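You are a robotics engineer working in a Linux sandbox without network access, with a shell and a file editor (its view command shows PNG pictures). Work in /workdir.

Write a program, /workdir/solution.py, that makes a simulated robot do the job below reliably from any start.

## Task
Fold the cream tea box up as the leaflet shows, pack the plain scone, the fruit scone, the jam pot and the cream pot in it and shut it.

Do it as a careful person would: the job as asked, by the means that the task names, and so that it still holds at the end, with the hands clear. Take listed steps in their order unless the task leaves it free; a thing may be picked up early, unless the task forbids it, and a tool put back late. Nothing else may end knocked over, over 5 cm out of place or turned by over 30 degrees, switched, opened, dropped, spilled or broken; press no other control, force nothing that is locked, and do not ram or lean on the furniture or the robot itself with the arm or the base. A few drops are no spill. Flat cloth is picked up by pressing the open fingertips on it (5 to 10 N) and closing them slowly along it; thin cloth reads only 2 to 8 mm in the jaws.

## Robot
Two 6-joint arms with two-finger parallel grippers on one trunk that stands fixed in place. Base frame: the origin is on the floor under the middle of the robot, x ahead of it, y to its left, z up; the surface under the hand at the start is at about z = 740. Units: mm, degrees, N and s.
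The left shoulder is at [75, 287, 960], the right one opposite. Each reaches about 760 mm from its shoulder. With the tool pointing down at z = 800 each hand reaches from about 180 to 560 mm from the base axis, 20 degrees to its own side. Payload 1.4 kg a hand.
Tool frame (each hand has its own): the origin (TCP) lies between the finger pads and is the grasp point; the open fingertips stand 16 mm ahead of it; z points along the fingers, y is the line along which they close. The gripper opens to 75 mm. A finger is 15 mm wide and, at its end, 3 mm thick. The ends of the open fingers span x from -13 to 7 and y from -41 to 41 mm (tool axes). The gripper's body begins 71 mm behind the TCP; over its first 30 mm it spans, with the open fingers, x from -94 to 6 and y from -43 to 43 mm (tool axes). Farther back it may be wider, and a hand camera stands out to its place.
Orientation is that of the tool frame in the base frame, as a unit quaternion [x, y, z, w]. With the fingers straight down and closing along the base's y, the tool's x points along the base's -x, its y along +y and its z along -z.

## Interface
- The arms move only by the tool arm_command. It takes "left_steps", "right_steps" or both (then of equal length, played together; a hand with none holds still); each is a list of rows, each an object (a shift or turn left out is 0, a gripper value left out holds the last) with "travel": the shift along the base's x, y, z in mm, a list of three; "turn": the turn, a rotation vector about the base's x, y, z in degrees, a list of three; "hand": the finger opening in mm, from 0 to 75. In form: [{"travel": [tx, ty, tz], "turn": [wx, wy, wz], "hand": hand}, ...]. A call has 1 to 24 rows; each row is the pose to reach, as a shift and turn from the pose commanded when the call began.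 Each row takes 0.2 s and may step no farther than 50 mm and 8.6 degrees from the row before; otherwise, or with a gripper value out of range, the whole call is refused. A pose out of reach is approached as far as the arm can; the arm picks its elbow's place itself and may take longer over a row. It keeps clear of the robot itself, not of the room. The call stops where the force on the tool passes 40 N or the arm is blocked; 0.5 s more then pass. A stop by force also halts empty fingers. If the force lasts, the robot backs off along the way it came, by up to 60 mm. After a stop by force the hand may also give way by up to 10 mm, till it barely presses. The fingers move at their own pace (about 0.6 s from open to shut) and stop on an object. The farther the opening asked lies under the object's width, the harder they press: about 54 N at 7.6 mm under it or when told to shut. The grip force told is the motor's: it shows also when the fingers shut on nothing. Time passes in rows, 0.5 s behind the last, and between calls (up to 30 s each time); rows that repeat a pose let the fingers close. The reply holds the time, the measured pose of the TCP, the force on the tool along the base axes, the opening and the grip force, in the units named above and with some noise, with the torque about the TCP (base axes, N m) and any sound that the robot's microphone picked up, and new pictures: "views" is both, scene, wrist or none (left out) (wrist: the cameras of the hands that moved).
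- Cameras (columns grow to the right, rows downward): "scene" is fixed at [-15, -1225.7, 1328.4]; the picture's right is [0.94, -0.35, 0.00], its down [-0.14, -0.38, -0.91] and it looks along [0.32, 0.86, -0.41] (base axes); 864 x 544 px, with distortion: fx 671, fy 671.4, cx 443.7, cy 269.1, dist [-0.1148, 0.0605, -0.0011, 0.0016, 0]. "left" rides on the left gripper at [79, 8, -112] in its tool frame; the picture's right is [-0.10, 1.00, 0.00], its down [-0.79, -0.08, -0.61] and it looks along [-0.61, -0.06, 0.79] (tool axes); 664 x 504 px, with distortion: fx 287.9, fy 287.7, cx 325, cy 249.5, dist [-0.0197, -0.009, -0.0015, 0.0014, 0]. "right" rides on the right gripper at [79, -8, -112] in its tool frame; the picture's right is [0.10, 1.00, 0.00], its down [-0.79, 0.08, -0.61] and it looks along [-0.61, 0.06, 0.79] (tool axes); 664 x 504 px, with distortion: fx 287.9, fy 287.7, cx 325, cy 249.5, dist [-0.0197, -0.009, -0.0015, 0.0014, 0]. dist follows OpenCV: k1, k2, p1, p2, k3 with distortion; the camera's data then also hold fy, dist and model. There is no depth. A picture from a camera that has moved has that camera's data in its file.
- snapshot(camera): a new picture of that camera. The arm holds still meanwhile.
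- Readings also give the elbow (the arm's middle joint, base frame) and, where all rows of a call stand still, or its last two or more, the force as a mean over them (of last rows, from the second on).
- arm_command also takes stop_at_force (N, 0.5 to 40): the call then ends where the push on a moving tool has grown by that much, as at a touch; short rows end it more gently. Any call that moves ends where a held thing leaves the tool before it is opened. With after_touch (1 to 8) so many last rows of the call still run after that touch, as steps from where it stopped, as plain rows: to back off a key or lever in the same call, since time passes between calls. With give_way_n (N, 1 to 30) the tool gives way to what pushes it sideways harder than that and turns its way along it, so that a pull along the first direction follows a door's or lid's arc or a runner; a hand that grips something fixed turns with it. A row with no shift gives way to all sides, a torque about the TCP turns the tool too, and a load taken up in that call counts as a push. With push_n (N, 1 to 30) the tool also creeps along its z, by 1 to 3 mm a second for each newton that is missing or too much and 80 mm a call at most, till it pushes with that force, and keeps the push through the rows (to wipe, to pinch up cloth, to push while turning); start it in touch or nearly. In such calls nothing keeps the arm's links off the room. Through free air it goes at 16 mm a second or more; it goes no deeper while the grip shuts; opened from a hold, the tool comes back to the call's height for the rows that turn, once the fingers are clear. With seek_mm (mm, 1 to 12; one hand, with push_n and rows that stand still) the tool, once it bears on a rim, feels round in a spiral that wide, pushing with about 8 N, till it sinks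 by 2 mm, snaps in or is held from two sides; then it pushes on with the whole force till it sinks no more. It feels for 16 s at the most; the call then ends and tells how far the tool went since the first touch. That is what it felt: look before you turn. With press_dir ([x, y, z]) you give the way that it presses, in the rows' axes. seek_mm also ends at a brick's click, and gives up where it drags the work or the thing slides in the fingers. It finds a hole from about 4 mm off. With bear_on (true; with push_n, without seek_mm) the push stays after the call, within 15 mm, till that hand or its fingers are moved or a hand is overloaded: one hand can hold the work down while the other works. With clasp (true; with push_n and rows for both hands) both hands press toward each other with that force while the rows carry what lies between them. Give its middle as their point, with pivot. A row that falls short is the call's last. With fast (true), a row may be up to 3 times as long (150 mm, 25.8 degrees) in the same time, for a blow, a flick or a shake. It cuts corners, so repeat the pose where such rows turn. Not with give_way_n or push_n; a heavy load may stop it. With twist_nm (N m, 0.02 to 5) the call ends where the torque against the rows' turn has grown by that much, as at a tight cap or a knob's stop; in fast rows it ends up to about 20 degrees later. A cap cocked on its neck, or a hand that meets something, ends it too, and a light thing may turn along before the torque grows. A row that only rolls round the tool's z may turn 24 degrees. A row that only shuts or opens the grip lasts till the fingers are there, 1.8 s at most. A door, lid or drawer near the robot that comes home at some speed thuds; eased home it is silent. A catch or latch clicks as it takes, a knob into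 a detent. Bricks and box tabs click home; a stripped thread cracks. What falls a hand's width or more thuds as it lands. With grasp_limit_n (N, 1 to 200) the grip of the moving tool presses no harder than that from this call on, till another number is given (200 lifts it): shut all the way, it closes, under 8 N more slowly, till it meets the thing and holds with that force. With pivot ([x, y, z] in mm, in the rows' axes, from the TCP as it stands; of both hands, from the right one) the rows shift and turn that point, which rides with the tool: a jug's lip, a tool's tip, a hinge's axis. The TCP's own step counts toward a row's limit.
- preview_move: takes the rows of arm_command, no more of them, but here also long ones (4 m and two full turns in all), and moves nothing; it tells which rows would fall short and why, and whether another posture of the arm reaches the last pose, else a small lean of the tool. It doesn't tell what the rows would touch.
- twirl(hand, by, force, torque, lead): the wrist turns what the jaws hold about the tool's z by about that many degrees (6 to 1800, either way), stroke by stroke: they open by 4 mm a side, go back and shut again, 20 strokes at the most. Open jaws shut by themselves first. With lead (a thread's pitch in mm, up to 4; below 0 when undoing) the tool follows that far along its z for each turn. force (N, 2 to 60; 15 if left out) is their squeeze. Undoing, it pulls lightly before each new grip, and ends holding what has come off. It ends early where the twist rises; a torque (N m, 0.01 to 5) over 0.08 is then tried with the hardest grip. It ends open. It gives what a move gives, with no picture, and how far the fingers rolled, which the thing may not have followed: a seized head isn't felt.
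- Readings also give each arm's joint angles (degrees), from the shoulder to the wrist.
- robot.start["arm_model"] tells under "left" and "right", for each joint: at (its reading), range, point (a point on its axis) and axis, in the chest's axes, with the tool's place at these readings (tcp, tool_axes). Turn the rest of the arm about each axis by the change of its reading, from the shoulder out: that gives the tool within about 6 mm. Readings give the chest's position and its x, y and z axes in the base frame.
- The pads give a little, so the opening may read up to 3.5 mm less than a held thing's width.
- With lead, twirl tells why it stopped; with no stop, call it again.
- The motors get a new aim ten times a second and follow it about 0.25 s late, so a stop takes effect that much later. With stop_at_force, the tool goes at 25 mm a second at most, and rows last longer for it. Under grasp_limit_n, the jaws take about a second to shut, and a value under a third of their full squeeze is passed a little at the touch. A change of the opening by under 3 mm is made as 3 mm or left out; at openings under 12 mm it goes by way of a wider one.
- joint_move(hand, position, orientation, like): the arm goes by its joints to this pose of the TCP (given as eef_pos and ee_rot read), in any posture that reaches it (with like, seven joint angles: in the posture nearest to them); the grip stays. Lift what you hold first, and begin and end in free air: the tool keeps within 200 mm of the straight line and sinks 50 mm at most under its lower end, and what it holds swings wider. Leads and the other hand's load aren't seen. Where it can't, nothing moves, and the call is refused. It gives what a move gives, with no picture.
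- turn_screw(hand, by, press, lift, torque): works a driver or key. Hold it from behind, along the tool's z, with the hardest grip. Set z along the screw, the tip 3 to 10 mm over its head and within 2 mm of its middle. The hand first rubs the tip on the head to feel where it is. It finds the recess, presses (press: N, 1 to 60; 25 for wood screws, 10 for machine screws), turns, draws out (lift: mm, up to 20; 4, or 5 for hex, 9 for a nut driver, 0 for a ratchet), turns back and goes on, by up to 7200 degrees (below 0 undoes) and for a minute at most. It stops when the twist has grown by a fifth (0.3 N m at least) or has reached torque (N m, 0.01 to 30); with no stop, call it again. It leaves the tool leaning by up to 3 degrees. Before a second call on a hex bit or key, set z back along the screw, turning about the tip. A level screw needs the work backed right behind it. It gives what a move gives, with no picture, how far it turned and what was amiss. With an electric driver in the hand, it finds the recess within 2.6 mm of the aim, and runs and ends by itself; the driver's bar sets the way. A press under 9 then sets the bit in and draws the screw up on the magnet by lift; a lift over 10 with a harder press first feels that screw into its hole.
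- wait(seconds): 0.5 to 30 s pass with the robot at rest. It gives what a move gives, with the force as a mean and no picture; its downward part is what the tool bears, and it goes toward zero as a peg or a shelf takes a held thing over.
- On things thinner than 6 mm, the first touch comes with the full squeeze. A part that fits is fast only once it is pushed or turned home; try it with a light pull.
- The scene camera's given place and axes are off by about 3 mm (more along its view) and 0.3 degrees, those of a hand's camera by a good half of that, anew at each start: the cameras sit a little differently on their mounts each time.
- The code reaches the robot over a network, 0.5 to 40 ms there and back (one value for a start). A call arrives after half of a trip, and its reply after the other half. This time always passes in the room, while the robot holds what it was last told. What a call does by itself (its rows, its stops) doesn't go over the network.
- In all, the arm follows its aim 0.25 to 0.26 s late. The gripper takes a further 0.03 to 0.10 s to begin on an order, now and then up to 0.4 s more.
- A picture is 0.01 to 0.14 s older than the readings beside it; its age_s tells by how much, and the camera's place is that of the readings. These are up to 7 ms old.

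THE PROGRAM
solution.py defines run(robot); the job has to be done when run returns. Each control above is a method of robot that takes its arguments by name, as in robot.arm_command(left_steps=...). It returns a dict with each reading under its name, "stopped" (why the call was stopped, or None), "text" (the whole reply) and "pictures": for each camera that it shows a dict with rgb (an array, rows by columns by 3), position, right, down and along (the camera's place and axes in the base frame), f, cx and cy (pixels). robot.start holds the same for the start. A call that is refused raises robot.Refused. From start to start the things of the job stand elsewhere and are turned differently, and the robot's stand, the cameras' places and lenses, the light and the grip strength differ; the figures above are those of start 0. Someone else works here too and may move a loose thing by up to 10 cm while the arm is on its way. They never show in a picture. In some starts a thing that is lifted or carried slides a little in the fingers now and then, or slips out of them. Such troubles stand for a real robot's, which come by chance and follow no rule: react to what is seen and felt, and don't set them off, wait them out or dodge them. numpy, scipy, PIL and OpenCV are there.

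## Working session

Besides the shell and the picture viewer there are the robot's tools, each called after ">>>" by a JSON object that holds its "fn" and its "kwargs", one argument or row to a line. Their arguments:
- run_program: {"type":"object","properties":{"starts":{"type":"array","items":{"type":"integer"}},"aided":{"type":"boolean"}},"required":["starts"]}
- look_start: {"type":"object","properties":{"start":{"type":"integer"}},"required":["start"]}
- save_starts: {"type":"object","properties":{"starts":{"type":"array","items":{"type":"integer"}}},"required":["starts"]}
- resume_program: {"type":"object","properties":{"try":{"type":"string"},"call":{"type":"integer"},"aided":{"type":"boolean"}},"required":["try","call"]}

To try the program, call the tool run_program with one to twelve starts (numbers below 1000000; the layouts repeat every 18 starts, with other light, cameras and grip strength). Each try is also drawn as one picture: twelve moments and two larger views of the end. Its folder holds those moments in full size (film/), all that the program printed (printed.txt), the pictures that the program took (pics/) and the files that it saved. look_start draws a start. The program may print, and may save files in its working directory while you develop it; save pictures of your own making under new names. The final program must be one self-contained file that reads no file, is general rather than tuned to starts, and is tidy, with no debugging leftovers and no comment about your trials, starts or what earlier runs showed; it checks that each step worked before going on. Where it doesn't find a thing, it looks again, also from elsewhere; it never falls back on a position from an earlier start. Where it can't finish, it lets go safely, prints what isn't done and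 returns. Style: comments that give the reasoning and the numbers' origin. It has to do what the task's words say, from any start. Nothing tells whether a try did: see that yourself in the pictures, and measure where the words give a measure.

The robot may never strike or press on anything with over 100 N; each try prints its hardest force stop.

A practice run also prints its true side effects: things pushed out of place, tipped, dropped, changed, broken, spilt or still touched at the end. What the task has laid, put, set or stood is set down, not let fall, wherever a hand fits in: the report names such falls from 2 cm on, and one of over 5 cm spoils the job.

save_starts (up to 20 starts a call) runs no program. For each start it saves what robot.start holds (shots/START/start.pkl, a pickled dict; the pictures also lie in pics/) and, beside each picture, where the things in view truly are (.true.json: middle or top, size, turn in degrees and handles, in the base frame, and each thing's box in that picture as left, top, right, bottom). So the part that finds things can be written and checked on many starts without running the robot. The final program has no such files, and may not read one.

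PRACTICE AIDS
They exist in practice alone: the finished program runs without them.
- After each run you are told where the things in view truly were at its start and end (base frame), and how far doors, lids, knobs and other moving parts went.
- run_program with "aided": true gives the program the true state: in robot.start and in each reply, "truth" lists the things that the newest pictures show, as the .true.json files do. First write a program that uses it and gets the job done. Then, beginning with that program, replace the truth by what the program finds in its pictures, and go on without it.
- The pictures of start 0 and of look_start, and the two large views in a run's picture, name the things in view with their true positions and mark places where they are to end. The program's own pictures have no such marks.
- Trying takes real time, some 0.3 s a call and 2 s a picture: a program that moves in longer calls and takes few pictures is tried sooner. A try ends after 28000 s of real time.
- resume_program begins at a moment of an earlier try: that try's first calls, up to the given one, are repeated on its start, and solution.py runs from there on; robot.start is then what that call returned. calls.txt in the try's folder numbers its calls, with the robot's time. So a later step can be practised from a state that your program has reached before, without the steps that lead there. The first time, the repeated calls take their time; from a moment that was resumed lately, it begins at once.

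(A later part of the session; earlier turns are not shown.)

```bash
cd /workdir && sed -n 1,300p src/c_fold.py
```

```text
# ---------------------------------------------------------------- folding

def stance(hand, across, tilt=0, lean=0, toe=0):
    """Tool axes in the box frame. The jaws close along `across`. The tool's top goes `lean` degrees toward its
    camera, which sits on the hand's own side or toward the robot, and `tilt` degrees the way of `across`;
    `toe` turns the camera's side away from it."""
    R = DOWN if abs(across[1]) > 0.5 else turn(Z, -90 * SIGN[hand]) @ DOWN
    return (turn(np.cross(Z, across), tilt) @ turn(np.cross(across, R[:, 0]), toe)
            @ turn(np.cross(Z, R[:, 0]), lean) @ R)


def corner(R, side=None, width=0):
    """The lowest point of the pad on that side, in the tool frame; the tip is 13 mm wide."""
    return vec(np.clip(40 * -R[2, 0], -6, 7), 0 if side is None else np.sign(R[:, 1] @ side) * width / 2, TIP[2])


def on_lid(wall, lid, r, off=0):
    """A spot on the lid's middle line, r from its crease and `off` from its outer face, at these angles."""
    return vec(0, -89, CARD / 2) + turn(-X, wall) @ (-43.2 * Y) + turn(-X, wall + lid) @ vec(0, -r, -CARD / 2 - off)


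class Worker(Body):
    """Looks at the box and brings the hands to it. Places, axes and forces are given in the frame of the box."""

    def __init__(self, robot):
        super().__init__(robot)
        self.sight = Sight(self.arms)
        self.angles = self.sight.angles
        self.room = self.lift_off = self.berth = None
        self.unsure = self.troubled = False

    @property
    def box(self):
        return self.sight.box

    def outline(self):
        return self.sight.card.points(self.sight.card.frames(Pose(np.zeros(3), np.eye(3)), self.angles))

    def facing(self, hand, place, lean, swing=0):
        """Tool axes for reaching straight out from the shoulder to a place, then swung about the vertical."""
        x, y, _ = place - self.arms[hand].points[0]
        return turn(Z, math.degrees(math.atan2(y, x)) + swing) @ stance(hand, Y, 0, lean)

    def span(self, hand, place):
        """How far out from the arm's upright first axis a place lies."""
        return np.linalg.norm((place - self.arms[hand].points[0])[:2])

    def views(self, cameras=HANDS):
        return [self.sight.view(c, self.robot.snapshot(camera=c)['pictures'][c]) for c in cameras]

    def view(self, hand):
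        return self.views([hand])[0]

    def survey(self):
        """Find the blank, learn the arms' faults from how it looks in three unlike postures, and map the table."""
        sight, views = self.sight, []
        postures = [lambda h: Pose((300, 150 * SIGN[h], TABLE + 245), DOWN, 75),
                    lambda h: Pose((370, 310 * SIGN[h], TABLE + 210), turn(Z, 35 * SIGN[h]) @ DOWN, 75),
                    lambda h: Pose((380, 170 * SIGN[h] - 20, TABLE + 160), stance(h, X, 0, 10), 75)]
        for posture in postures + postures:
            self.travel({h: posture(h) for h in HANDS}, left=TABLE + 170, right=TABLE + 170)
            pair = self.views()
            for hand, view in zip(HANDS, pair):
                sight.mount(hand, view)
            if not views:
                anywhere = [sight.search([view], Pose((430, 0, TABLE), np.eye(3)), 220, 60) for view in pair]
                sight.release(max(anywhere, key=lambda found: found[1])[0])
            for view in pair:
                sight.align(view, 40, 6)
            if min(sight.fit(pair, (14, 10, 6, 4, 2), learn=False)) > 0.5:
                sight.fit(pair, (2, 2))
                views += pair
            elif views:
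                sight.release(sight.search(pair, sight.kept, 120, 21)[0])
            if len(views) == 6:
                break
        if len(views) < 4:
            raise Trouble('the blank is not to be seen')
        # The faults are better known now than when the first of these pictures were taken.
        for view in views:
            view.own[:] = 0
            view.aim(sight.faults)
        sight.fit(views, (6, 4, 2), learn=False)
        self.room = Room(sight, views)

    def look(self, views, creases=(), need=0.35):
        return self.sight.update(views, creases, need)

    def inspect(self, *creases):
        """After work on the box: look down on it with both hands to see where it lies and how these creases stand."""
        card = self.sight.card
        x, y, _ = np.mean([card.hinges[card.names.index(name)] for name in creases] or [-50 * Y], 0)
        highest = TABLE + self.outline()[:, 2].max()
        top = max(TABLE + 138, highest + 50)
        # From one side a panel's edge looks the same at two angles, so the right hand stands farther the crease's way.
        stagger = {'left': 0, 'right': np.clip(x, -70, 70)}
        views = []
        self.sight.release(self.box)
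        # A true fit meets 0.8 or more of the edges; of a shut box, whose white faces are hidden, about 0.55.
        for y, z, lean, need in ((np.clip(y, -100, 10), top, (top - TABLE - 138) / 10, 0.65),
                                 (-60, max(top, TABLE + 240), 8, 0.45)):
            goals = {}
            for h in HANDS:
                # For each degree that it leans, a hand stands 7 mm farther back to see the same.
                spot = self.box.at((-38, y, 0)) + (stagger[h], 120 * SIGN[h], z - TABLE)
                back = max(7 * lean, self.span(h, spot) - 420)
                goals[h] = Pose((max(spot[0] - back, 290), *spot[1:]), stance(h, Y, 0, back / 7), 75)
            with contextlib.suppress(Trouble):
                self.travel(goals, **dict.fromkeys(HANDS, max(TABLE + 83, highest + 15)))
                views += self.views()
                if self.look(views, creases, need):
                    return
        if not self.look(self.views(HANDS + ('scene',)), creases, 0.4):
            raise Trouble('the box is not to be seen')

    def approach(self, goals, **heights):
        """Travel to poses just over the box and look again, for it may have been moved meanwhile."""
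        before = self.box
        self.travel(goals, **heights)
        # Should the box not show from here even after a look from above, the fault lies with the viewpoint.
        self.unsure = not self.look(self.views()) and not self.unsure
        if self.unsure or np.linalg.norm(self.box.p - before.p) > 12 or abs(self.box.yaw - before.yaw) > 4:
            raise Trouble('the box is not where it was')

    def place(self, hand, spot, R, point=TIP, width=None, force=None):
        """The command that puts a point of the tool on a spot, where it pushes with a force."""
        pose = self.box.tool(spot, R, point, width)
        return pose if force is None else self.arms[hand].pushing(pose, self.box.R @ force, point)

    def rise(self, *hands, height=Body.SAFE):
        now = {h: self.arms[h].pose for h in hands}
        self.move({h: p.shifted(Z * max(5, height - p.at(TIP)[2])) for h, p in now.items()}, step=20)

    def retreat(self):
        """After trouble: take the force off, let go of the card and draw both hands straight back."""
        for back, opening in ((0, 0), (4, 14), (45, 0)):
            with contextlib.suppress(Trouble):
                self.move({h: arm.pose.shifted(-back * arm.pose.R[:, 2]).opened(min(75, arm.width + opening) if opening else None)
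                           for h, arm in self.arms.items()}, rest=2)

    def lay(self, held, *fingers, reach=(), scraping=False):
        """Slide the box, if need be, to where a step has room that presses on the spot `held` and works at `fingers`.
        `reach` lists hands with poses that move along with the box and must come within reach; `scraping` says
        that the first finger slides on the table."""
        outline, edge, middle = self.outline()[::4], self.room.edge, Pose((390, 40, TABLE + 25), DOWN)
        # Reach goes by the readings, which may lie a centimetre or so from where the pictures put the hands.
        bias = np.mean([arm.as_read(middle).p for arm in self.arms.values()], 0) - middle.p
        reach = [(self.arms[h], self.arms[h].as_read(self.raised(pose)).seen_from(self.box)) for h, pose in reach]

        def strain(box, slack):
            """By about how many mm this pose of the box is amiss. With slack, one that will just do counts as good."""
            spots = box.at([(*spot, 0) for spot in (held, *fingers)])
            (x, y, _), xs = box.p + bias, spots[:, 0] + bias[0]
            gap = self.room.clearance(box.at(outline))
            lacks = [(2, 15 - gap), (20, -gap), (1, 20 - self.room.clearance(spots)),
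                     # The holding finger needs 20 mm of table beyond it for a lever.
                     (1, edge + 23 - spots[0, 0]),
                     # A finger that comes down just off the table's edge would catch on that instead of the card.
                     (1, 16 - abs(spots[1, 0] + 2 - edge) if scraping else 0),
                     # With its tips nearer than 247 a hand meets the trunk, and beyond 530 the arm is at full stretch.
                     (2, 254 - xs.min()), (2, xs.max() - 523),
                     (2, max((arm.stretch(pose.placed_in(box)) for arm, pose in reach), default=0) - 495)]
            # The arms have most freedom with the box square to them, 386 ahead and 42 to the left.
            return (sum(weight * max(0, lack - slack) for weight, lack in lacks) + max(0, abs(box.yaw) - 0.7 * slack) +
                    0.3 * max(0, abs(x - 386) - 4 * slack) + 0.3 * max(0, abs(y - 42) - 5 * slack))

        goal = min((Pose((x, y, TABLE), turn(Z, yaw))
                    for x in range(344, 446, 3) for y in range(-70, 130, 6) for yaw in (0, -4)),
                   key=lambda box: strain(box, 0))
        # After trouble, a pose that should just do is no longer good enough.
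        slack = 2 if self.troubled else 7
        for _ in range(5):
            if strain(self.box, slack) < strain(goal, slack) + 3:
                break
            if self.angles['far side'] > 70:
                self.haul(goal, 44)
            else:
                self.slide(goal)
            self.sight.release(goal)
            self.inspect()
        self.berth = self.box

    def lid_is_open(self):
        return self.angles['back wall'] + self.angles['lid'] < 75

    def moor(self):
        """Haul the open box back to where it last had room, if it has been moved since."""
        if self.lid_is_open() and (np.linalg.norm(self.box.p - self.berth.p) > 25 or abs(self.box.yaw - self.berth.yaw) > 8):
            self.haul(self.berth, 30)       # jaws any wider would meet the food
            self.sight.release(self.berth)
            self.inspect()

    def slide(self, goal):
        """Draw the flat blank toward a pose with the shut fingers of both hands pressed on it."""
        # The table rubs all over a pressed panel, so the blank turns best when held by the small panels at its ends.
        flap = self.box.at((0, -308, 0))[0] > max(self.room.edge + 30, 265)
        spots = {'left': vec(0, 133, CARD), 'right': vec(0, -308 if flap else -110, CARD)}
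        paths = {}
        for h, arm in self.arms.items():
            start = self.box.at(spots[h])
            way = goal.at(spots[h]) - start
            # At a lean of 10 the tips stand right under the wrist's axis, and neither dig in nor lift when dragged.
            R = self.facing(h, start + way / 2, np.interp(self.span(h, start), (450, 560), (10, 24)))
            on = Pose(start - R @ corner(R), R, 0)
            # The card slides under half the pressing force, and the fingers creep on it by a quarter of their way.
            drag = 3.5 * way / max(6, np.linalg.norm(way))
            paths[h] = [on, arm.pushing(on, -7 * Z, corner(R)), arm.pushing(on.shifted(1.25 * way), drag - 7 * Z, corner(R))]
        self.approach({h: path[0].shifted(25 * Z) for h, path in paths.items()})
        self.move(paths, step=9, rest=2)
        self.move({h: arm.pose for h, arm in self.arms.items()})
        self.rise(*HANDS)

    def astride(self, hand, side, y, lean=30):
        """The pose, in the frame of the box, in which a hand holds a side wall."""
        R = stance(hand, X, 0, lean)
        return Pose(vec(side * 85.5, y, 17) - R @ corner(R), R)

    def haul(self, goal, width):
        """Take the box to a pose by a side wall, which the jaws straddle at that width."""
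        hold = self.astride('left', -1 if self.angles['near side'] > 70 else 1, 40)

        def at(box, off=0):
            return box.tool(hold.p - off * hold.R[:, 2], hold.R, np.zeros(3))

        self.approach({'left': at(self.box, 45).opened(width)})
        self.move({'left': at(self.box)}, rest=1)
        self.grip('left', 0, 30)
        self.move({'left': at(goal).shifted(Z)}, rest=2)
        self.grip('left', width)
        self.move({'left': at(goal, 40)}, step=20)
        self.rise('left')


class Folder(Worker):
    """The moves that fold the card. A crease yields at about 195 N mm and springs back to 0.6 of its widest angle."""

    def over(self, hand, spot, lean=31):
        """The pose from which the shut fingers come down to hold a spot of flat card."""
        R = stance(hand, X, 0, lean)
        return self.place(hand, vec(*spot, CARD)[:3] + 27 * Z, R, corner(R), 0)

    def hold(self, hand, spot, lean=31, force=28):
        """Press the card down, with the force set by the reading, well short of the arm's stop at 40 N."""
        R = stance(hand, X, 0, lean)
        spot, point, asked = vec(*spot, CARD)[:3], corner(R), force - 12
        on = self.place(hand, spot, R, point)
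        self.move({hand: [on, self.place(hand, spot, R, point, force=-asked * Z)]}, rest=1)
        asked += force - self.arms[hand].force[2]
        self.move({hand: self.place(hand, spot, R, point, force=-asked * Z)})
        self.lift_off = {hand: [on, on.shifted(12 * Z)]}

    def let_go(self, **options):
        self.move(self.lift_off, **options)
        self.rise(*HANDS)

    def touch(self, hand, pose, force=7):
        """Lower a hand to a pose on the table; gives the height to add for that force. Past the table's edge: -5."""
        arm = self.arms[hand]
        self.move({hand: pose.shifted(9 * Z)}, rest=2)
        free = arm.force[2]
        for z in np.arange(0, -9, -2.5):
            self.move({hand: pose.shifted(z * Z)}, step=5, rest=2)
            if arm.force[2] - free > 4:
                return z + (arm.force[2] - free - force) / 1.6
        return -5

    def peel(self):
        """Start the far side's crease. Nothing can get under flat card, and a pad that bears on an edge lifts only
        2 or 3 N before it slips. So the far side is held down and the near edge lifted: a lever of 211 mm."""
        self.lay((96, 40), (-132, -35), scraping=True)
        # The arms keep clear of each other while the two spots lie about the robot's middle.
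        y = np.clip(0.7 * (26 - self.box.p[1]), -45, 5)
        hand, held, edge, length, width, push = 'right', (98, y + 55), vec(-127, y - 20, 0), 211, 45, 5.5

        def at(angle, tilt, force=push, z=5, off=0):
            R, (c, s) = stance(hand, -X, tilt, 25, 22), cos_sin(angle)
            along, normal = Z * s - X * c, Z * c + X * s
            return self.place(hand, edge + X * length + along * (length + off) + Z * (floor + z), R,
                              corner(R, -X, width), width, normal * min(1.3, angle / 8, force) - along * force)

        floor = 0
        self.approach({'left': self.over('left', held), hand: at(0, 9, 0, 30, 6)})
        self.hold('left', held)
        floor = self.touch(hand, at(0, 9, 0, 0, 6))
        # The first pass, with the edge on the very tip, holds to about 33 degrees. It leaves the edge a little
        # in the air, so that the second gets further under it.
        for end, tilt in ((27, 9), (44, 13)):
            self.move({hand: [at(0, tilt, 0, 15, 7), at(0, tilt, 0, 0, 6)]})
            self.move({hand: [at(0, tilt, push * k, 0) for k in (0, 0.5, 1)]}, rest=1)
            # The tip sticks to the table short of the edge until it is nearly unloaded, so the start is slow.
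            self.move({hand: at(0, tilt, z=12)}, step=1.5)
            self.move({hand: [at(a, tilt) for a in np.linspace(5, end, 6)]}, step=9)
            self.wait(3)
            self.move({hand: [at(0.7 * end, tilt), at(0.45 * end, tilt, push / 2), at(0.25 * end, tilt, 0, off=18)]},
                      step=18)
        self.let_go(step=4)

    def sweep(self, crease, hand, held, hinge, out, length, end, press=0, lean=33, width=60, away=31, inset=12, over=10):
```

```bash
cd /workdir && sed -n 301,560p src/c_fold.py
```

```text
        """Fold a panel whose edge stands off the table: a pad bears on the edge and pushes it up and over."""
        other, stiff, hinge = OTHER[hand], 195 / length, vec(*hinge, CARD / 2)
        r, start = length - inset, self.angles[crease]

        def at(angle, share=1.0, off=0):
            c, s = cos_sin(angle)
            along, normal = out * c + Z * s, Z * c - out * s
            # A short panel would snap through under the fingertip, so the tool tilts over with it and keeps its
            # edge on the pad. The jaws narrow meanwhile, to keep the idle finger off the card.
            tilt = np.interp(angle, (55, 125), (10, over))
            R, w = stance(hand, out, tilt, lean), np.interp(tilt, (-18, 6), (14, width))
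            if angle < 90:
                # The edge sticks to the pad where it first touches, and locks unless the pad keeps rising with it.
                depth = np.clip(length * cos_sin(start)[1] - 2, 5, inset) - np.interp(angle - start, (0, 20), (0, 1.5))
                spot = hinge + out * (length * c + CARD / 2 * s) + Z * min(length * s - depth, r + 2 * c)
                force = stiff * (Z * np.clip((1 - 1.3 * s) / c, 0, 1) - out * np.interp(angle, (50, 90), (1.3, 1)))
            else:
                c, s = cos_sin(max(angle, 90 - tilt))
                spot = hinge + length * along - normal * CARD / 2 - inset * (out * c + Z * s)
                force = normal * (stiff * np.interp(angle + tilt, (100, 130), (1, length / r)) +
                                  np.interp(angle, (132, 143), (0, press)))
            # A crease that has been folded before is soft until it is back where it was then.
            soft = np.clip((angle - start + 10) / (0.67 * start), 0.3, 1) if start > 35 else 1
            return self.place(hand, spot + off * out, R, corner(R, out, w), w, force * share * soft)

        def first():
            return {other: self.over(other, held, away), hand: at(start, 0, 9).shifted(30 * Z)}

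        self.lay(held, (hinge + out * (length * cos_sin(start)[0] + 5))[:2], reach=first().items())
        self.approach(first())
        start = self.angles[crease]     # now seen from close by
        self.hold(other, held, away)
        self.move({hand: [at(start, 0, 9), at(start, 0), at(start + 2)]}, step=8)
        self.move({hand: [at(a) for a in np.linspace(start + 10, end, 10)]}, step=6)
        self.wait(10)       # the crease takes its set in this time
        # The hand leaves upward: should it have slipped over the edge, it would unfold the panel on the way back.
        self.move({hand: [at(0.87 * end, 0.5), at(0.78 * end, 0), at(0.78 * end, 0).shifted(25 * Z)]})
        self.let_go()

    def tip(self, hand, side, y, held, hinge, out, end, follow=1.0, lean=30):
        """Start a crease: the other hand holds the panel flat while this one takes a side wall and tips the box up."""
        other, R = OTHER[hand], stance(hand, X, 0, lean)

        def at(angle, off=0):
            spot = vec(*hinge, CARD / 2) + turn(np.cross(Z, out), angle) @ (vec(side * 85.5, y, 17) - (*hinge, CARD / 2))
            return self.place(hand, spot - off * R[:, 2], turn(np.cross(Z, out), angle * follow) @ R, corner(R))

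        self.lay(held, reach=[(hand, at(end)), (other, self.over(other, held))])
        self.approach({other: self.over(other, held), hand: at(0, 45).opened(44)})
        self.move({hand: at(0)}, rest=1)
        self.grip(hand, 0, 30)
        self.hold(other, held, force=24)
        self.move({hand: [at(a) for a in np.linspace(0, end, 7)[1:]]}, step=10)
        self.wait(4)
        self.move({hand: [at(0.75 * end), at(0.45 * end)]})
        self.move({hand: [at(0.35 * end), at(0.2 * end), at(0)],
                   other: self.lift_off[other] + [self.lift_off[other][-1].shifted(15 * Z)]})
        self.grip(hand, 44)
        self.move({hand: at(0, 40)}, step=20)
        self.rise(*HANDS)

    def ears(self, hand, sides, end):
        """Turn the ears at this hand's end of the box in, with the shut fingers for a peg."""
        other, way = OTHER[hand], SIGN[hand]

        def at(side, angle, share=1.0, off=0):
            c, s = cos_sin(angle)
            along, normal = way * Y * c - side * X * s, -way * Y * s - side * X * c
            # Pushed high up, the side wall would lean in and jam the ear on the card under it: the tip leads, low down.
            R = stance(hand, X * side, np.interp(angle, (-45, 0, 35, 80, 130), (5, 17, 17, 0, -10)), 31)
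            # Where the ear passes over a slot, the peg rubs up and toward the crease, lest the ear's corner drop in.
            radius, z = np.interp(angle, (55, 110), (41, 36)), np.interp(angle, (55, 110), (8, 18))
            # The fingers' slanting edge meets the ear's top 14 mm ahead of their lowest corner.
            spot = vec(side * 85.5, way * (90.6 + min(8 * s, 25 * s)), z) + radius * along - (CARD / 2 + 5 + off) * normal
            # An ear's short crease yields at 70 N mm.
            return self.place(hand, spot, R, corner(R), 0, normal * share * np.interp(angle, (-30, 10), (0, 70 / radius)))

        held = (0, -50 * way)
        self.lay(held, *[(6 + 126 * side, 110 * way) for side in sides],
                 reach=[(hand, at(side, angle)) for side in sides for angle in (-45, -10)])
        self.approach({other: self.over(other, held), hand: at(sides[0], -45, 0, 9).shifted(50 * Z)})
        self.hold(other, held, force=24)
        for side in sides:
            beside, back = at(side, -45, 0, 9), at(side, 80, 0, 5)
            self.move({hand: [beside.shifted(43 * Z), beside]}, step=25)
            self.move({hand: [at(side, a) for a in (*range(-30, 131, 20), end)]}, step=9)
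            self.wait(8)
            self.move({hand: [at(side, 130, 0.6), at(side, 100, 0.2), back, back.shifted(40 * Z)]})
        self.let_go()

    def nudge(self, side, inward):
        """Push a side wall upright. Its crease holds it anywhere within 5 degrees of where it would spring to."""
        R = stance('left', X, 0, 31)

        def path(*spots):
            return [self.place('left', vec(side * x, 65, z), R, corner(R), 0) for x, z in spots]

        self.approach({'right': self.over('right', (0, -50)), 'left': path((116, 60))})
        self.hold('right', (0, -50), force=24)
        self.move({'left': path((116, 22), (84 - inward, 22))}, step=14, rest=1)
        self.move({'left': path((110, 22), (110, 60))}, step=14)
        self.let_go()

    def roll(self, start, rolled):
        """Raise the front wall and roll the inner wall over and down: the inner finger leads the inner wall round,
        while the outer one comes to stand behind the front wall, so that shutting the jaws drives the tabs home."""
        hand, held, reach = 'left', (0, -55), 27

        def ray(angle):
            return vec(0, *cos_sin(angle))

        def pose(spot, tilt, width, force):
            return self.place(hand, spot, stance(hand, Y, tilt), vec(0, -width / 2 - 1.5, TIP[2]), width, force)

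        def raising(angle, share=1.0, off=0):
            tilt = np.interp(angle, (30, 90), (35, 25))
            edge = vec(0, 89 + off, CARD / 2) + 89.4 * ray(angle)
            # The finger's back, which tapers by 10 degrees, bears on the edge 12 mm above the tip.
            return pose(edge - 12 * ray(100 - tilt) + 2.8 * ray(10 - tilt), tilt, np.interp(angle, (50, 90), (0, 50)),
                        ray(190 - tilt) * np.interp(angle, (20, 60), (5, 3)) * share)

        def catching(y, z, force=0):
            # The jaws are wide open and well tilted, so that the inner wall rises between them.
            return pose(vec(0, y, z) + 76.5 * ray(135), 45, 75, -force * Y)

        def rolling(angle):
            tilt = np.interp(angle, (60, 90, 135), (25, 20, 8))
            crease = vec(0, 89, 44.3) + 6.7 * ray(90 + min(90, 0.8 * angle))
            spot = crease + reach * ray(90 + angle) + 2.8 * ray(angle)
            # The outer finger passes the top of the front wall 10 mm off, then closes in on it.
            behind = np.interp(angle, (90, 118), (101, 92))
            width = min(50, (behind - spot[1]) / cos_sin(tilt)[0] - 1.5) if angle > 60 else 50
            return pose(spot, tilt, width, -ray(angle) * 195 / reach * (1, angle < 90, 1))

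        self.lay(held, (0, 188))
        if rolled < 55:
            self.approach({'right': self.over('right', held), hand: raising(start, 0, 14).shifted(35 * Z)})
            self.hold('right', held)
            self.move({hand: [raising(start, 0, 14), raising(start, 0)]}, step=8)
            self.move({hand: [raising(a) for a in np.linspace(start, max(start, 50), 4)]}, step=8)
            self.move({hand: [raising(a) for a in np.linspace(62, 90, 6)]}, step=8)
            self.move({hand: [rolling(a) for a in range(0, 91, 15)]}, step=5)
        else:
            # The wall has been rolled before and has sprung back: the outer finger raises it again.
            self.approach({'right': self.over('right', held), hand: catching(132, 55)})
            self.hold('right', held)
            self.move({hand: [catching(132, 26), catching(91, 29, 3)]}, step=8)
        # The jaws answer sooner than the arm, so each opening is given one row late.
        self.move({hand: [rolling(min(a, 135)).opened(rolling(a - 7.5).w)
                          for a in np.arange(97.5 if rolled < 55 else 120, 143, 7.5)]})
        self.clinch()

    def clinch(self):
        """With the left jaws astride the rolled wall, pinch its foot so that the tabs scrape along to their slots."""
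        def astride(y, z, width=None):
            return self.place('left', vec(0, y, z), DOWN, width=width)

        # The tabs are longer than the wall is high: the inner wall swings in a little raised, then is drawn down.
        self.move({'left': [astride(79, 18, 29), astride(79, 9, 29)]}, step=4, rest=1)
        for light in (15, 19, 23):
            self.move({'left': astride(82, 9, 22)})
            self.grip('left', 0, 30)
            self.grip('left', 0)
            self.move({'left': astride(85.6, 9)})
            # Under a light grip the pads slide down the wall, at 1.1 times that force, and draw the tabs in.
            self.grip('left', 0, light)
            self.move({'left': astride(85.6, 3 - 1.1 * light / 1.6)}, step=3, rest=2)
            self.move({'left': astride(85.6, 5)})
            self.grip('left', 16)
            if self.clicks >= 2:
                break
        self.grip('left', 50)
        self.let_go()

    def seat(self):
        """Press the top of the rolled wall down, so that the tabs go in all the way."""
        spot = (0, 84.5, 45.7)
        self.approach({'left': self.over('left', spot, 0), 'right': self.over('right', (0, -80)).shifted(40 * Z)})
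        self.hold('left', spot, 0, 24)
        self.let_go()

    def lift_lid(self):
        """Start the back wall's crease by lifting the lid by its near wing, which turns in the jaws as on a pin."""
        hand, held, end = 'right', (0, 20), 58

        def at(angle, off=0):
            R = stance(hand, X, 0, 30 - 0.5 * angle)
            return self.place(hand, vec(0, -89, CARD / 2) + turn(-X, angle) @ vec(-79.5, -135, 14) - off * R[:, 2], R)

        self.lay(held, (-100, -224))
        self.approach({'left': self.over('left', held), hand: at(0, 45).opened(40)})
        self.move({hand: at(0)}, rest=1)
        self.grip(hand, 0, 20)
        self.hold('left', held, force=20)
        self.move({hand: [at(a) for a in np.linspace(0, end, 6)[1:]]}, step=14)
        self.wait(3)
        self.move({hand: [at(0.75 * end), at(0.45 * end)]}, step=14)
        self.grip(hand, 30)
        self.move({hand: at(0.45 * end, 50)}, step=20)
        self.let_go()

    def behind_lid(self, wall, lid, width=0, r=148, off=0, force=None):
        """The right hand with its front finger on the lid's outer face, or under its edge while the lid lies low."""
        tilt = np.interp(wall + lid, (35, 75), (55, 30))
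        off += 20 * cos_sin(max(0, 100 - tilt - wall - lid))[1]
        return self.place('right', on_lid(wall, lid, r, off), stance('right', -Y, tilt), vec(0, width / 2 + 3, TIP[2]),
                          width, force)

    def raise_wall(self):
        """Push the lid up from behind until the back wall stands against the sides."""
        self.moor()
        # The hand is tilted far over: were it any lower, its body would sweep the pots along.
        held, low = (0, 20), max(13, self.angles['back wall'] + self.angles['lid'] - 6)
        self.approach({'left': self.over('left', held), 'right': self.behind_lid(low, 0, r=200)}, right=TABLE + 150)
        self.hold('left', held, force=20)
        self.move({'right': [self.behind_lid(a, a / 7) for a in np.linspace(low, 90, 7)] + [self.behind_lid(90, 20)]}, step=16)
        self.wait(10)
        self.move({'right': [self.behind_lid(80, 10), self.behind_lid(60, 5), self.behind_lid(45, 0, off=20)]}, step=22)
        self.move(self.lift_off, step=8)
        # The hand stands under the lid's edge, and must leave backward before it can rise.
        self.move({'right': Pose(self.box.at((0, -290, 215)), self.box.R @ stance('right', -Y, 15))}, step=30, twist=8)

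    def shut_lid(self, push=8):
        """Shut the lid. Only the flap's friction keeps it down, so the flap has to be sprung in past the front wall."""
        self.moor()
        wall, lid = self.angles['back wall'], self.angles['lid']

        def guide(y, z, force=0):
            # At this lean the slanting side of the shut fingers stands upright; the spot is its lower end.
            return self.place('left', vec(0, y, z), stance('left', X, 0, 48), vec(-6, 0, TIP[2]), 0, -force * Y)

        def astride(lid, forward=0, down=0):
            # The front finger bears on the lid, and the rear one stands behind the back wall.
            return self.behind_lid(88, lid, 75, 66, force=forward * Y - down * Z)

        beside = self.behind_lid(wall - 12, lid, r=200 if self.lid_is_open() else 148)
        above = self.place('right', vec(0, self.box.local(beside.at(TIP))[1] - 15, 215), stance('right', -Y, 10), width=0)
        self.approach({'right': above, 'left': guide(112, 75)}, right=TABLE + 215)
        self.move({'right': beside}, step=40, twist=8)
        # The left hand keeps the box from sliding while the right one pushes the lid over.
        self.move({'right': self.behind_lid(wall - 12, lid), 'left': [guide(104, 34), guide(91, 34)]})
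        self.move({'right': [self.behind_lid(a, max(lid, a / 7)) for a in np.linspace(wall, max(wall, 70), 4)] +
                   [self.behind_lid(80, max(lid, 11), 40), self.behind_lid(90, max(lid, 12), 75), self.behind_lid(90, max(lid, 30), 75)]}, step=16)
        self.move({'right': [self.behind_lid(90, max(lid, 45), 75, 115), self.behind_lid(90, 58, 75, 66, force=-2 * Z)]})
        # The wings are now inside the back ears, and hold the wall up.
        self.move({'left': guide(106, 60)})
        self.move({'right': astride(73, 1, 2.5)}, step=5, rest=1)
        self.move({'right': astride(73, push - 1, 3), 'left': guide(72, 60, push)}, step=6, rest=2)
        self.move({'right': astride(88, push - 1, 8), 'left': guide(78, 58, push)}, step=3, rest=2)
        self.move({'right': astride(88, 0, 8), 'left': guide(105, 64)}, rest=1)
        self.move({'right': astride(92, 0, 16)}, step=4, rest=1)
        self.wait(14)
        self.move({'right': [self.behind_lid(90, 90, 75, 64), self.behind_lid(90, 90, 75, 58, 50)]}, step=8)
```

```bash
cd /workdir && cat src/d_pack.py src/e_job.py
```

```text
# ---------------------------------------------------------------- packing

class Packer(Folder):
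    """Finds the food and sets it into the box. An item's place is the middle of its foot, in the base frame."""

    TRAY = 5        # height of a tray's floor
    GRIP = 21       # height of the grasp point over an item's foot, which leaves the fingertips 3 mm off the floor
    CARRY = 62      # height of a carried item's foot, 16 mm over the walls

    def __init__(self, robot):
        super().__init__(robot)
        self.packed = {}    # where each item stands, in the frame of the box

    def headroom(self, start, end):
        """The height at which a fingertip clears the card on the straight way between two places."""
        card, way = self.box.at(self.outline()), np.linspace(start, end, 20)
        near = np.linalg.norm(card[:, None, :2] - way[:, :2], axis=2).min(1) < 75
        return max(self.SAFE, card[near, 2].max(initial=0) + 22)

    def go(self, hand, pose):
        self.travel({hand: pose}, **{hand: self.headroom(self.arms[hand].pose.p, pose.p)})

    def park(self, hand):
        """Take a hand out of the other's way, to where it looks at the box."""
        if SIGN[hand] * self.arms[hand].pose.p[1] < 280:
            self.go(hand, Pose((330, 290 * SIGN[hand], TABLE + 235), turn(Z, -15 * SIGN[hand]) @ DOWN, 75))

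    def glimpse(self, name, view):
        """The item's place in a view (None if it doesn't show), and how well it matches."""
        height = FOOD[name].height
        taken = [self.box.at(spot) for other, spot in self.packed.items() if other != name]
        top, match = view.food(name, TABLE + CARD + height, taken)
        around = view.project(top + [40 * vec(*cos_sin(a), 0) - height * Z for a in range(0, 360, 15)])
        floor = TABLE + (self.TRAY if np.mean(view.sample(view.tint, around) > 2.1) > 0.2 else
                         CARD if np.abs(self.box.local(top)[:2]).max() < 84 else 0)
        return view.ground(view.project(top), floor + height) - height * Z if match > 0.45 else None, match

    def find(self, name):
        """Look the item's side of the table over, from near to far, then the box, then the other side."""
        sightings = []
        for hand in FOOD[name].hand, OTHER[FOOD[name].hand]:
            self.park(OTHER[hand])
            for x, y, lean in (330, 390, 15), (370, 380, 30), (300, 330, 0), (320, 150, 5):
                place = vec(x, y * SIGN[hand], TABLE + 235)
                self.go(hand, Pose(place, self.facing(hand, place, lean), 75))
                sightings.append(self.glimpse(name, self.view(hand)))
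                # The other kind of scone matches by 0.8 at the most.
                if sightings[-1][1] > (0.85 if 'scone' in name else 0.6):
                    break
            foot = max(sightings, key=lambda sighting: sighting[1])[0]
            if foot is not None:
                return foot
        raise Trouble(f'the {name} is not to be seen')

    def carriage(self, name, start, R):
        """Poses that take an item from just over its place to just over its spot, where the tool has the axes R."""
        end = self.place(FOOD[name].hand, vec(*FOOD[name].spot, self.CARRY + self.GRIP), R, np.zeros(3))
        way = [Pose((*start.p[:2], end.p[2]), start.R), end]
        high = self.headroom(start.p, end.p) + 12
        if high > self.SAFE + 25:
            # The item stays low until it is behind the raised lid, and crosses that where the arm reaches highest.
            behind = Pose(self.box.at((0, self.outline()[:, 1].min() - 70, self.CARRY + self.GRIP)), end.R)
            way[1:1] = [behind] + [p.shifted(Z * (high - p.p[2])) for p in (behind, end)]
        return way

    def cramped(self, foot, R):
        """Whether open fingers with these axes would come down on a wall or on something that is packed."""
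        tips = self.box.local([foot + k * 40 * R[:, 1] for k in (-1, 1)])[:, :2]
        return any(abs(np.abs(tip).max() - 84) < 11 or
                   any(np.linalg.norm(tip - spot[:2]) < 32 for spot in self.packed.values()) for tip in tips)

    def choices(self, name, foot):
        """Tool axes for taking the item and for setting it down, with one lean, that keep the whole way in reach."""
        hand = FOOD[name].hand
        arm, height = self.arms[hand], {hand: self.headroom(self.arms[hand].pose.p, foot)}
        # Near the shoulder a leaning hand meets the body, and far out an upright one falls short.
        best = np.interp(self.span(hand, foot), (250, 450), (3, 24))
        leans = sorted((0, 7, 15, 24, 32, 40), key=lambda lean: abs(lean - best))
        # In the box the jaws close across the diagonal, or, under the lid, nearly along the sides.
        yaws = (-35, -55) if hand == 'left' else (10, 25)
        swings = sorted((0, 40, -40, 80, -80), key=lambda swing: self.cramped(foot, self.facing(hand, foot, 0, swing)))
        for swing, yaw, lean in itertools.product(swings, yaws, leans):
            taking, putting = self.facing(hand, foot, lean, swing), turn(Z, yaw) @ stance(hand, Y, 0, lean)
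            way = [Pose(foot + (self.GRIP + z) * Z, taking) for z in (65, 0)]
            # A closer look may put the item somewhat nearer to the robot.
            way += [way[1].shifted(15 * unit(arm.points[0] * (1, 1, 0) - foot * (1, 1, 0)))]
            way += self.carriage(name, way[0], putting)
            way.append(way[-1].shifted(-self.CARRY * Z))
            if min(arm.solve(pose)[1] for pose in way) > 7 and self.route({hand: way}, height):
                yield taking, putting

    def aim_at(self, name, foot, failures):
        """Bring the open jaws down over the item, looking on the way, for it may be moved meanwhile."""
        hand = FOOD[name].hand
        for _ in range(4):
            # After each failure the hand tries another way of standing.
            choices = list(itertools.islice(self.choices(name, foot), failures + 1))
            if not choices:
                raise Trouble(f'the {name} is out of reach')
            taking, putting = choices[-1]
            for height in 65, 38:
                pose = Pose(foot + (self.GRIP + height) * Z, taking, 75)
                self.go(hand, pose) if height > 50 else self.move({hand: pose}, rest=2)
                expected, foot = foot, self.glimpse(name, self.view(hand))[0]
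                if foot is None:
                    raise Trouble(f'the {name} has gone')
                if np.linalg.norm(foot - expected) > 25:
                    break
            else:
                return Pose(foot + self.GRIP * Z, taking), putting
        raise Trouble(f'the {name} does not stay put')

    def take(self, name):
        """Close the jaws on the item; gives its width. Under a light squeeze they may arrive after the call has ended."""
        arm = self.arms[FOOD[name].hand]
        self.grip(arm.hand, 0, FOOD[name].squeeze)
        for _ in range(5):
            width = arm.width
            self.wait(0.7)
            if abs(arm.width - width) < 0.6:
                break
        return arm.width

    def holds(self, name):
        arm = self.arms[FOOD[name].hand]
        return FOOD[name].radius < arm.width < 56 and arm.squeeze > 0.5

    def bear(self, name, poses, **options):
        """Move the hand that holds the item, and see that it still does."""
        self.move({FOOD[name].hand: poses}, carrying=True, **options)
        if not self.holds(name):
            raise Trouble(f'the {name} is not in the hand')

    def slid(self, name, view, width):
        """How far the item has slid down in the jaws, which took it at that width, by where its top shows."""
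        arm, eye = self.arms[FOOD[name].hand], view.camera.p
        top = arm.pose.p + (FOOD[name].height - self.GRIP) * Z
        seen, match = view.food(name, top[2], near=top)
        # It slides straight down, so its top lies where the line of sight passes under the grasp point.
        ray = seen - eye
        shift = eye + ray * ((top - eye)[:2] @ ray[:2]) / (ray[:2] @ ray[:2]) - top
        if match > (0.3 if 'scone' in name else 0.5) and np.linalg.norm(shift[:2]) < 8 and -25 < shift[2] < 8:
            return max(0, 1 - shift[2])
        # A scone narrows toward its top, and the jaws follow.
        return 12 if arm.width < width - 1.5 else 0

    def set_down(self, name, pose, width):
        """Set an item down with the tool at a pose, or as much higher as the item has slid."""
        hand = FOOD[name].hand
        self.bear(name, pose.shifted(30 * Z), step=14, rest=1)
        pose = pose.shifted(self.slid(name, self.view(hand), width) * Z)
        self.move({hand: pose.shifted(2 * Z)}, step=5, rest=2)
        self.grip(hand, width + 12)
        self.move({hand: [pose.shifted(35 * Z), pose.shifted(65 * Z).opened(75)]}, step=15, rest=2)

    def carry(self, name, foot, failures):
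        """Take the item to its spot in the box. If that fails with the item in hand, it is put back."""
        hand = FOOD[name].hand
        self.park(OTHER[hand])
        grasp, putting = self.aim_at(name, foot, failures)
        self.move({hand: [grasp.shifted(34 * Z), grasp]}, step=8, rest=1)
        width = self.take(name)
        way = self.carriage(name, grasp, putting)
        try:
            self.bear(name, way[0], step=12, rest=1)
            drop = self.slid(name, self.view(hand), width)
            if drop > 14 and failures < 2:
                raise Trouble(f'the {name} has slid to the fingertips')
            self.bear(name, [pose.shifted(drop * Z) for pose in way[:2]], step=28, twist=6)
            for pose in way[2:]:
                self.bear(name, pose.shifted(drop * Z), step=28, twist=6)
            self.wait(0.5)
            views = self.views()
            self.look(views)
            end, drop = self.carriage(name, grasp, putting)[-1], self.slid(name, views[HANDS.index(hand)], width)
            self.bear(name, [way[-1].shifted(drop * Z), end.shifted(drop * Z)])
            self.set_down(name, end.shifted((CARD - self.CARRY) * Z), width)
        except (Trouble, self.robot.Refused):
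            self.put_back(name, way, grasp, width)
            raise

    def put_back(self, name, way, grasp, width):
        """Return an item that is still in the hand by the way it came; failing that, lower it until it touches."""
        hand, arm = FOOD[name].hand, self.arms[FOOD[name].hand]
        for _ in range(3):
            with contextlib.suppress(Trouble, self.robot.Refused):
                if self.holds(name):
                    back = min(range(len(way)), key=lambda i: np.linalg.norm(way[i].p - arm.pose.p))
                    self.bear(name, way[back::-1], step=20)
                    self.set_down(name, grasp, width)
        if self.holds(name):
            with contextlib.suppress(Trouble):
                self.bear(name, Pose((*arm.pose.p[:2], TABLE + self.GRIP), arm.pose.R), step=5, stop_at_force=6)
        self.grip(hand, min(75, arm.width + 14))


# ---------------------------------------------------------------- the job

class Job(Packer):
    """The leaflet's steps. Each is checked by sight or by sound, and repeated until it holds."""

    def work(self, what, done, act, *creases, tries=4):
        """Repeat act(attempt) until done(). The act gives the angles it should leave, as a start for the look."""
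        for attempt in range(tries):
            if done():
                return
            try:
                self.angles.update(act(attempt) or {})
                self.troubled = False
            except (Trouble, self.robot.Refused) as trouble:
                print(f'{what}: {trouble}')
                self.troubled = True
                self.retreat()
            self.inspect(*creases)
        if not done():
            raise Trouble(f'could not {what}')

    def take_stock(self):
        """Find the blank; in a second round, look at each loose crease anew, in case an earlier look was mistaken."""
        if not self.room:
            return self.survey()
        groups = [[side + part for part in (' side', ' front ear', ' back ear')] for side in SIDES.values()]
        groups += [['front wall', 'wall top', 'inner wall'], ['back wall', 'lid'], ['far wing'], ['near wing'], ['flap']]
        for group in groups:
            loose = [name for name in group if name not in self.sight.locked]
            if loose:
                self.inspect(*loose)

    def fold_sides(self):
        for s, hand in ((1, 'left'), (-1, 'right')):
            name, *ears = (SIDES[s] + part for part in (' side', ' front ear', ' back ear'))

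            def act(attempt):
                start = self.angles[name]
                if start > 7:
                    # Past 136 degrees the ears meet the card and bend back, which takes 4.5 N more.
                    self.sweep(name, hand, (0, -55 * s), (84 * s, 60 * s), s * X, 43, 148 - 2 * s + 3 * (start > 70), 4.5)
                    return {name: 86, **dict.fromkeys(ears, -12)}
                if s > 0:
                    self.peel()
                else:
                    self.tip('left', 1, 45, (-97, -50), (-84, 0), -X, 46)
                return {name: 15}

            # Once its ear is turned in, a side can only be nudged.
            self.work(f'raise the {name}', lambda: self.angles[name] > (82 if self.angles[ears[0]] < 45 else 65),
                      act, name, *ears, tries=7)

    def fold_ears(self, hand, end, order, angle):
        names = {s: f'{SIDES[s]} {end} ear' for s in order}

        def out():
            # A side that leans in shows that its ear has caught in a slot before it was creased.
            return [s for s in order if self.angles[names[s]] < 76 or self.angles[SIDES[s] + ' side'] > 93 and end == 'front']

        def act(attempt):
            # One ear at a time leaves more freedom for where the box lies.
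            sides = out()[:1] if attempt else out()
            self.ears(hand, sides, angle + 2 * attempt)
            return {names[s]: 92 for s in sides}

        self.work(f'turn the {end} ears in', lambda: not out(), act, *names.values(), tries=5)

    def fold_front(self):
        wall = 'front wall', 'wall top', 'inner wall'

        def start(attempt):
            self.tip('right', -1, -62, (5, 112), (0, 89), Y, 33 + 4 * attempt, lean=34)
            return {'front wall': 13}

        def roll(attempt):
            # A wall that stays up has its tabs at the mouths of their slots, and may need no more than a press.
            if attempt % 2 and self.angles['front wall'] > 85:
                self.seat()
            else:
                self.roll(self.angles['front wall'], self.angles['wall top'] + self.angles['inner wall'])
            return dict(zip(wall, (89, 81, 99) if self.clicks else (52, 53, 10)))

        def seat(attempt):
            self.seat()
            # The latched wall holds itself, the front ears and the sides square.
            square = {side + part: 90 for side in SIDES.values() for part in (' side', ' front ear')}
            square.update(zip(wall, (89, 88, 91)))
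            self.sight.locked.update(square)
            return square

        if self.angles['front wall'] < 75:
            self.fold_ears('left', 'front', (-1, 1), 142)
            self.work('start the front wall', lambda: self.angles['front wall'] > 8, start, 'front wall')
            # A side that leans out lifts the tip of its ear into the way of the inner wall.
            for s, side in SIDES.items():
                with contextlib.suppress(Trouble):
                    self.work(f'set the {side} side upright', lambda: self.angles[side + ' side'] > 85.5,
                              lambda attempt: self.nudge(s, 3 * attempt), side + ' side', tries=2)
        # Each of the two tabs clicks as it goes home.
        self.work('latch the front wall', lambda: self.clicks >= 2, roll, *wall, tries=6)
        self.work('seat the front wall', lambda: 'front wall' in self.sight.locked, seat)

    def lid_is_up(self):
        return self.angles['back wall'] + self.angles['lid'] > 16

    def fold_back_ears(self):
        if not self.lid_is_up():
            self.fold_ears('right', 'back', (1, -1), 146)

    def fold_wings(self):
        for s in (-1, 1):
            name = SIDES[s] + ' wing'

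            def act(attempt):
                start = self.angles[name]
                if start > 7:
                    self.sweep(name, 'right', (-30 * s, -178), (79.5 * s, -268), s * X, 33.5, 144 + 4 * (start > 70),
                               width=34, away=42, inset=9, over=-35)
                    return {name: 90}
                self.tip('left', -s, 0, (93 * s, -230), (84 * s, 0), s * X, 43, follow=0.7 if s > 0 else 1, lean=35)
                return {name: 15}

            # Under 86 degrees a wing would land on top of the side wall.
            self.work(f'fold the {name}', lambda: self.angles[name] > 87 or self.lid_is_up(), act, name, tries=7)

    def fold_flap(self):
        def act(attempt):
            start = self.angles['flap']
            if start > 7:
                self.sweep('flap', 'right', (0, -175), (0, -300.2), -Y, 34, 94 + 8 * (start > 35),
                           lean=5, width=34, away=42, inset=8)
                return {'flap': 58}
            self.tip('left', -1, -30, (0, -318), (0, -300.2), -Y, 38, follow=0.3)
            return {'flap': 13}

        self.work('fold the flap', lambda: self.angles['flap'] > 48 or self.lid_is_up(), act, 'flap', tries=6)

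    def fold_back(self):
        def act(attempt):
            if self.lid_is_up():
                self.raise_wall()
                return {'back wall': 46, 'lid': 10}
            self.lift_lid()
            return {'back wall': 20, 'lid': 0}

        # It springs back to about half, and stands only once the lid is shut.
        self.work('raise the back wall', lambda: self.angles['back wall'] > 34, act, 'back wall', 'lid', tries=5)

    def in_place(self, name, foot, within):
        return foot is not None and np.linalg.norm(self.box.local(foot)[:2] - FOOD[name].spot) < within

    def stow(self, name):
        foot, failures = None, 0
        for _ in range(6):
            try:
                if foot is None:
                    self.fold_back()
                    self.moor()
                    foot = self.find(name)
                if self.in_place(name, foot, 12):
                    self.packed[name] = self.box.local(foot)
                    return
                self.carry(name, foot, failures)
                views = self.views()
                self.look(views)
                foot = self.glimpse(name, views[HANDS.index(FOOD[name].hand)])[0]
            except (Trouble, self.robot.Refused) as trouble:
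                print(f'pack the {name}: {trouble}')
                foot, failures = None, failures + 1
                self.inspect('back wall', 'lid')
        raise Trouble(f'could not pack the {name}')

    def pack(self):
        def done():
            # All four are looked at once more; within 18 mm of its spot an item is clear of the wings and the flap.
            if self.packed and self.lid_is_open():
                view = self.view('left')
                self.packed = {name: spot for name, spot in self.packed.items()
                               if self.in_place(name, self.glimpse(name, view)[0], 18)}
            return len(self.packed) == len(FOOD)

        def act(attempt):
            for name in FOOD:
                if name not in self.packed:
                    self.stow(name)

        self.work('pack the food', done, act, 'back wall', 'lid', tries=2)

    def shut(self):
        def act(attempt):
            self.fold_back()
            self.shut_lid()
            return {'back wall': 88, 'lid': 94, 'flap': 85}

        self.work('shut the lid', lambda: self.angles['back wall'] > 80 and self.angles['lid'] > 86, act, 'back wall', 'lid')

    def perform(self):
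        steps = {'find the blank': self.take_stock, 'raise the sides': self.fold_sides, 'roll the front wall': self.fold_front,
                 'turn the back ears in': self.fold_back_ears, 'fold the wings': self.fold_wings,
                 'fold the flap': self.fold_flap, 'raise the back wall': self.fold_back,
                 'pack the food': self.pack, 'shut the lid': self.shut}
        # A step that already holds is passed over, so a second round takes up wherever something is amiss.
        for _ in range(2):
            left = list(steps)
            try:
                while left:
                    steps[left[0]]()
                    left.pop(0)
                return print('The box is folded, packed and shut.')
            except (Trouble, self.robot.Refused) as trouble:
                print(f'{left[0]}: {trouble}')
                self.retreat()
        print('Not done:', ', '.join(left))


def run(robot):
    Job(robot).perform()
```

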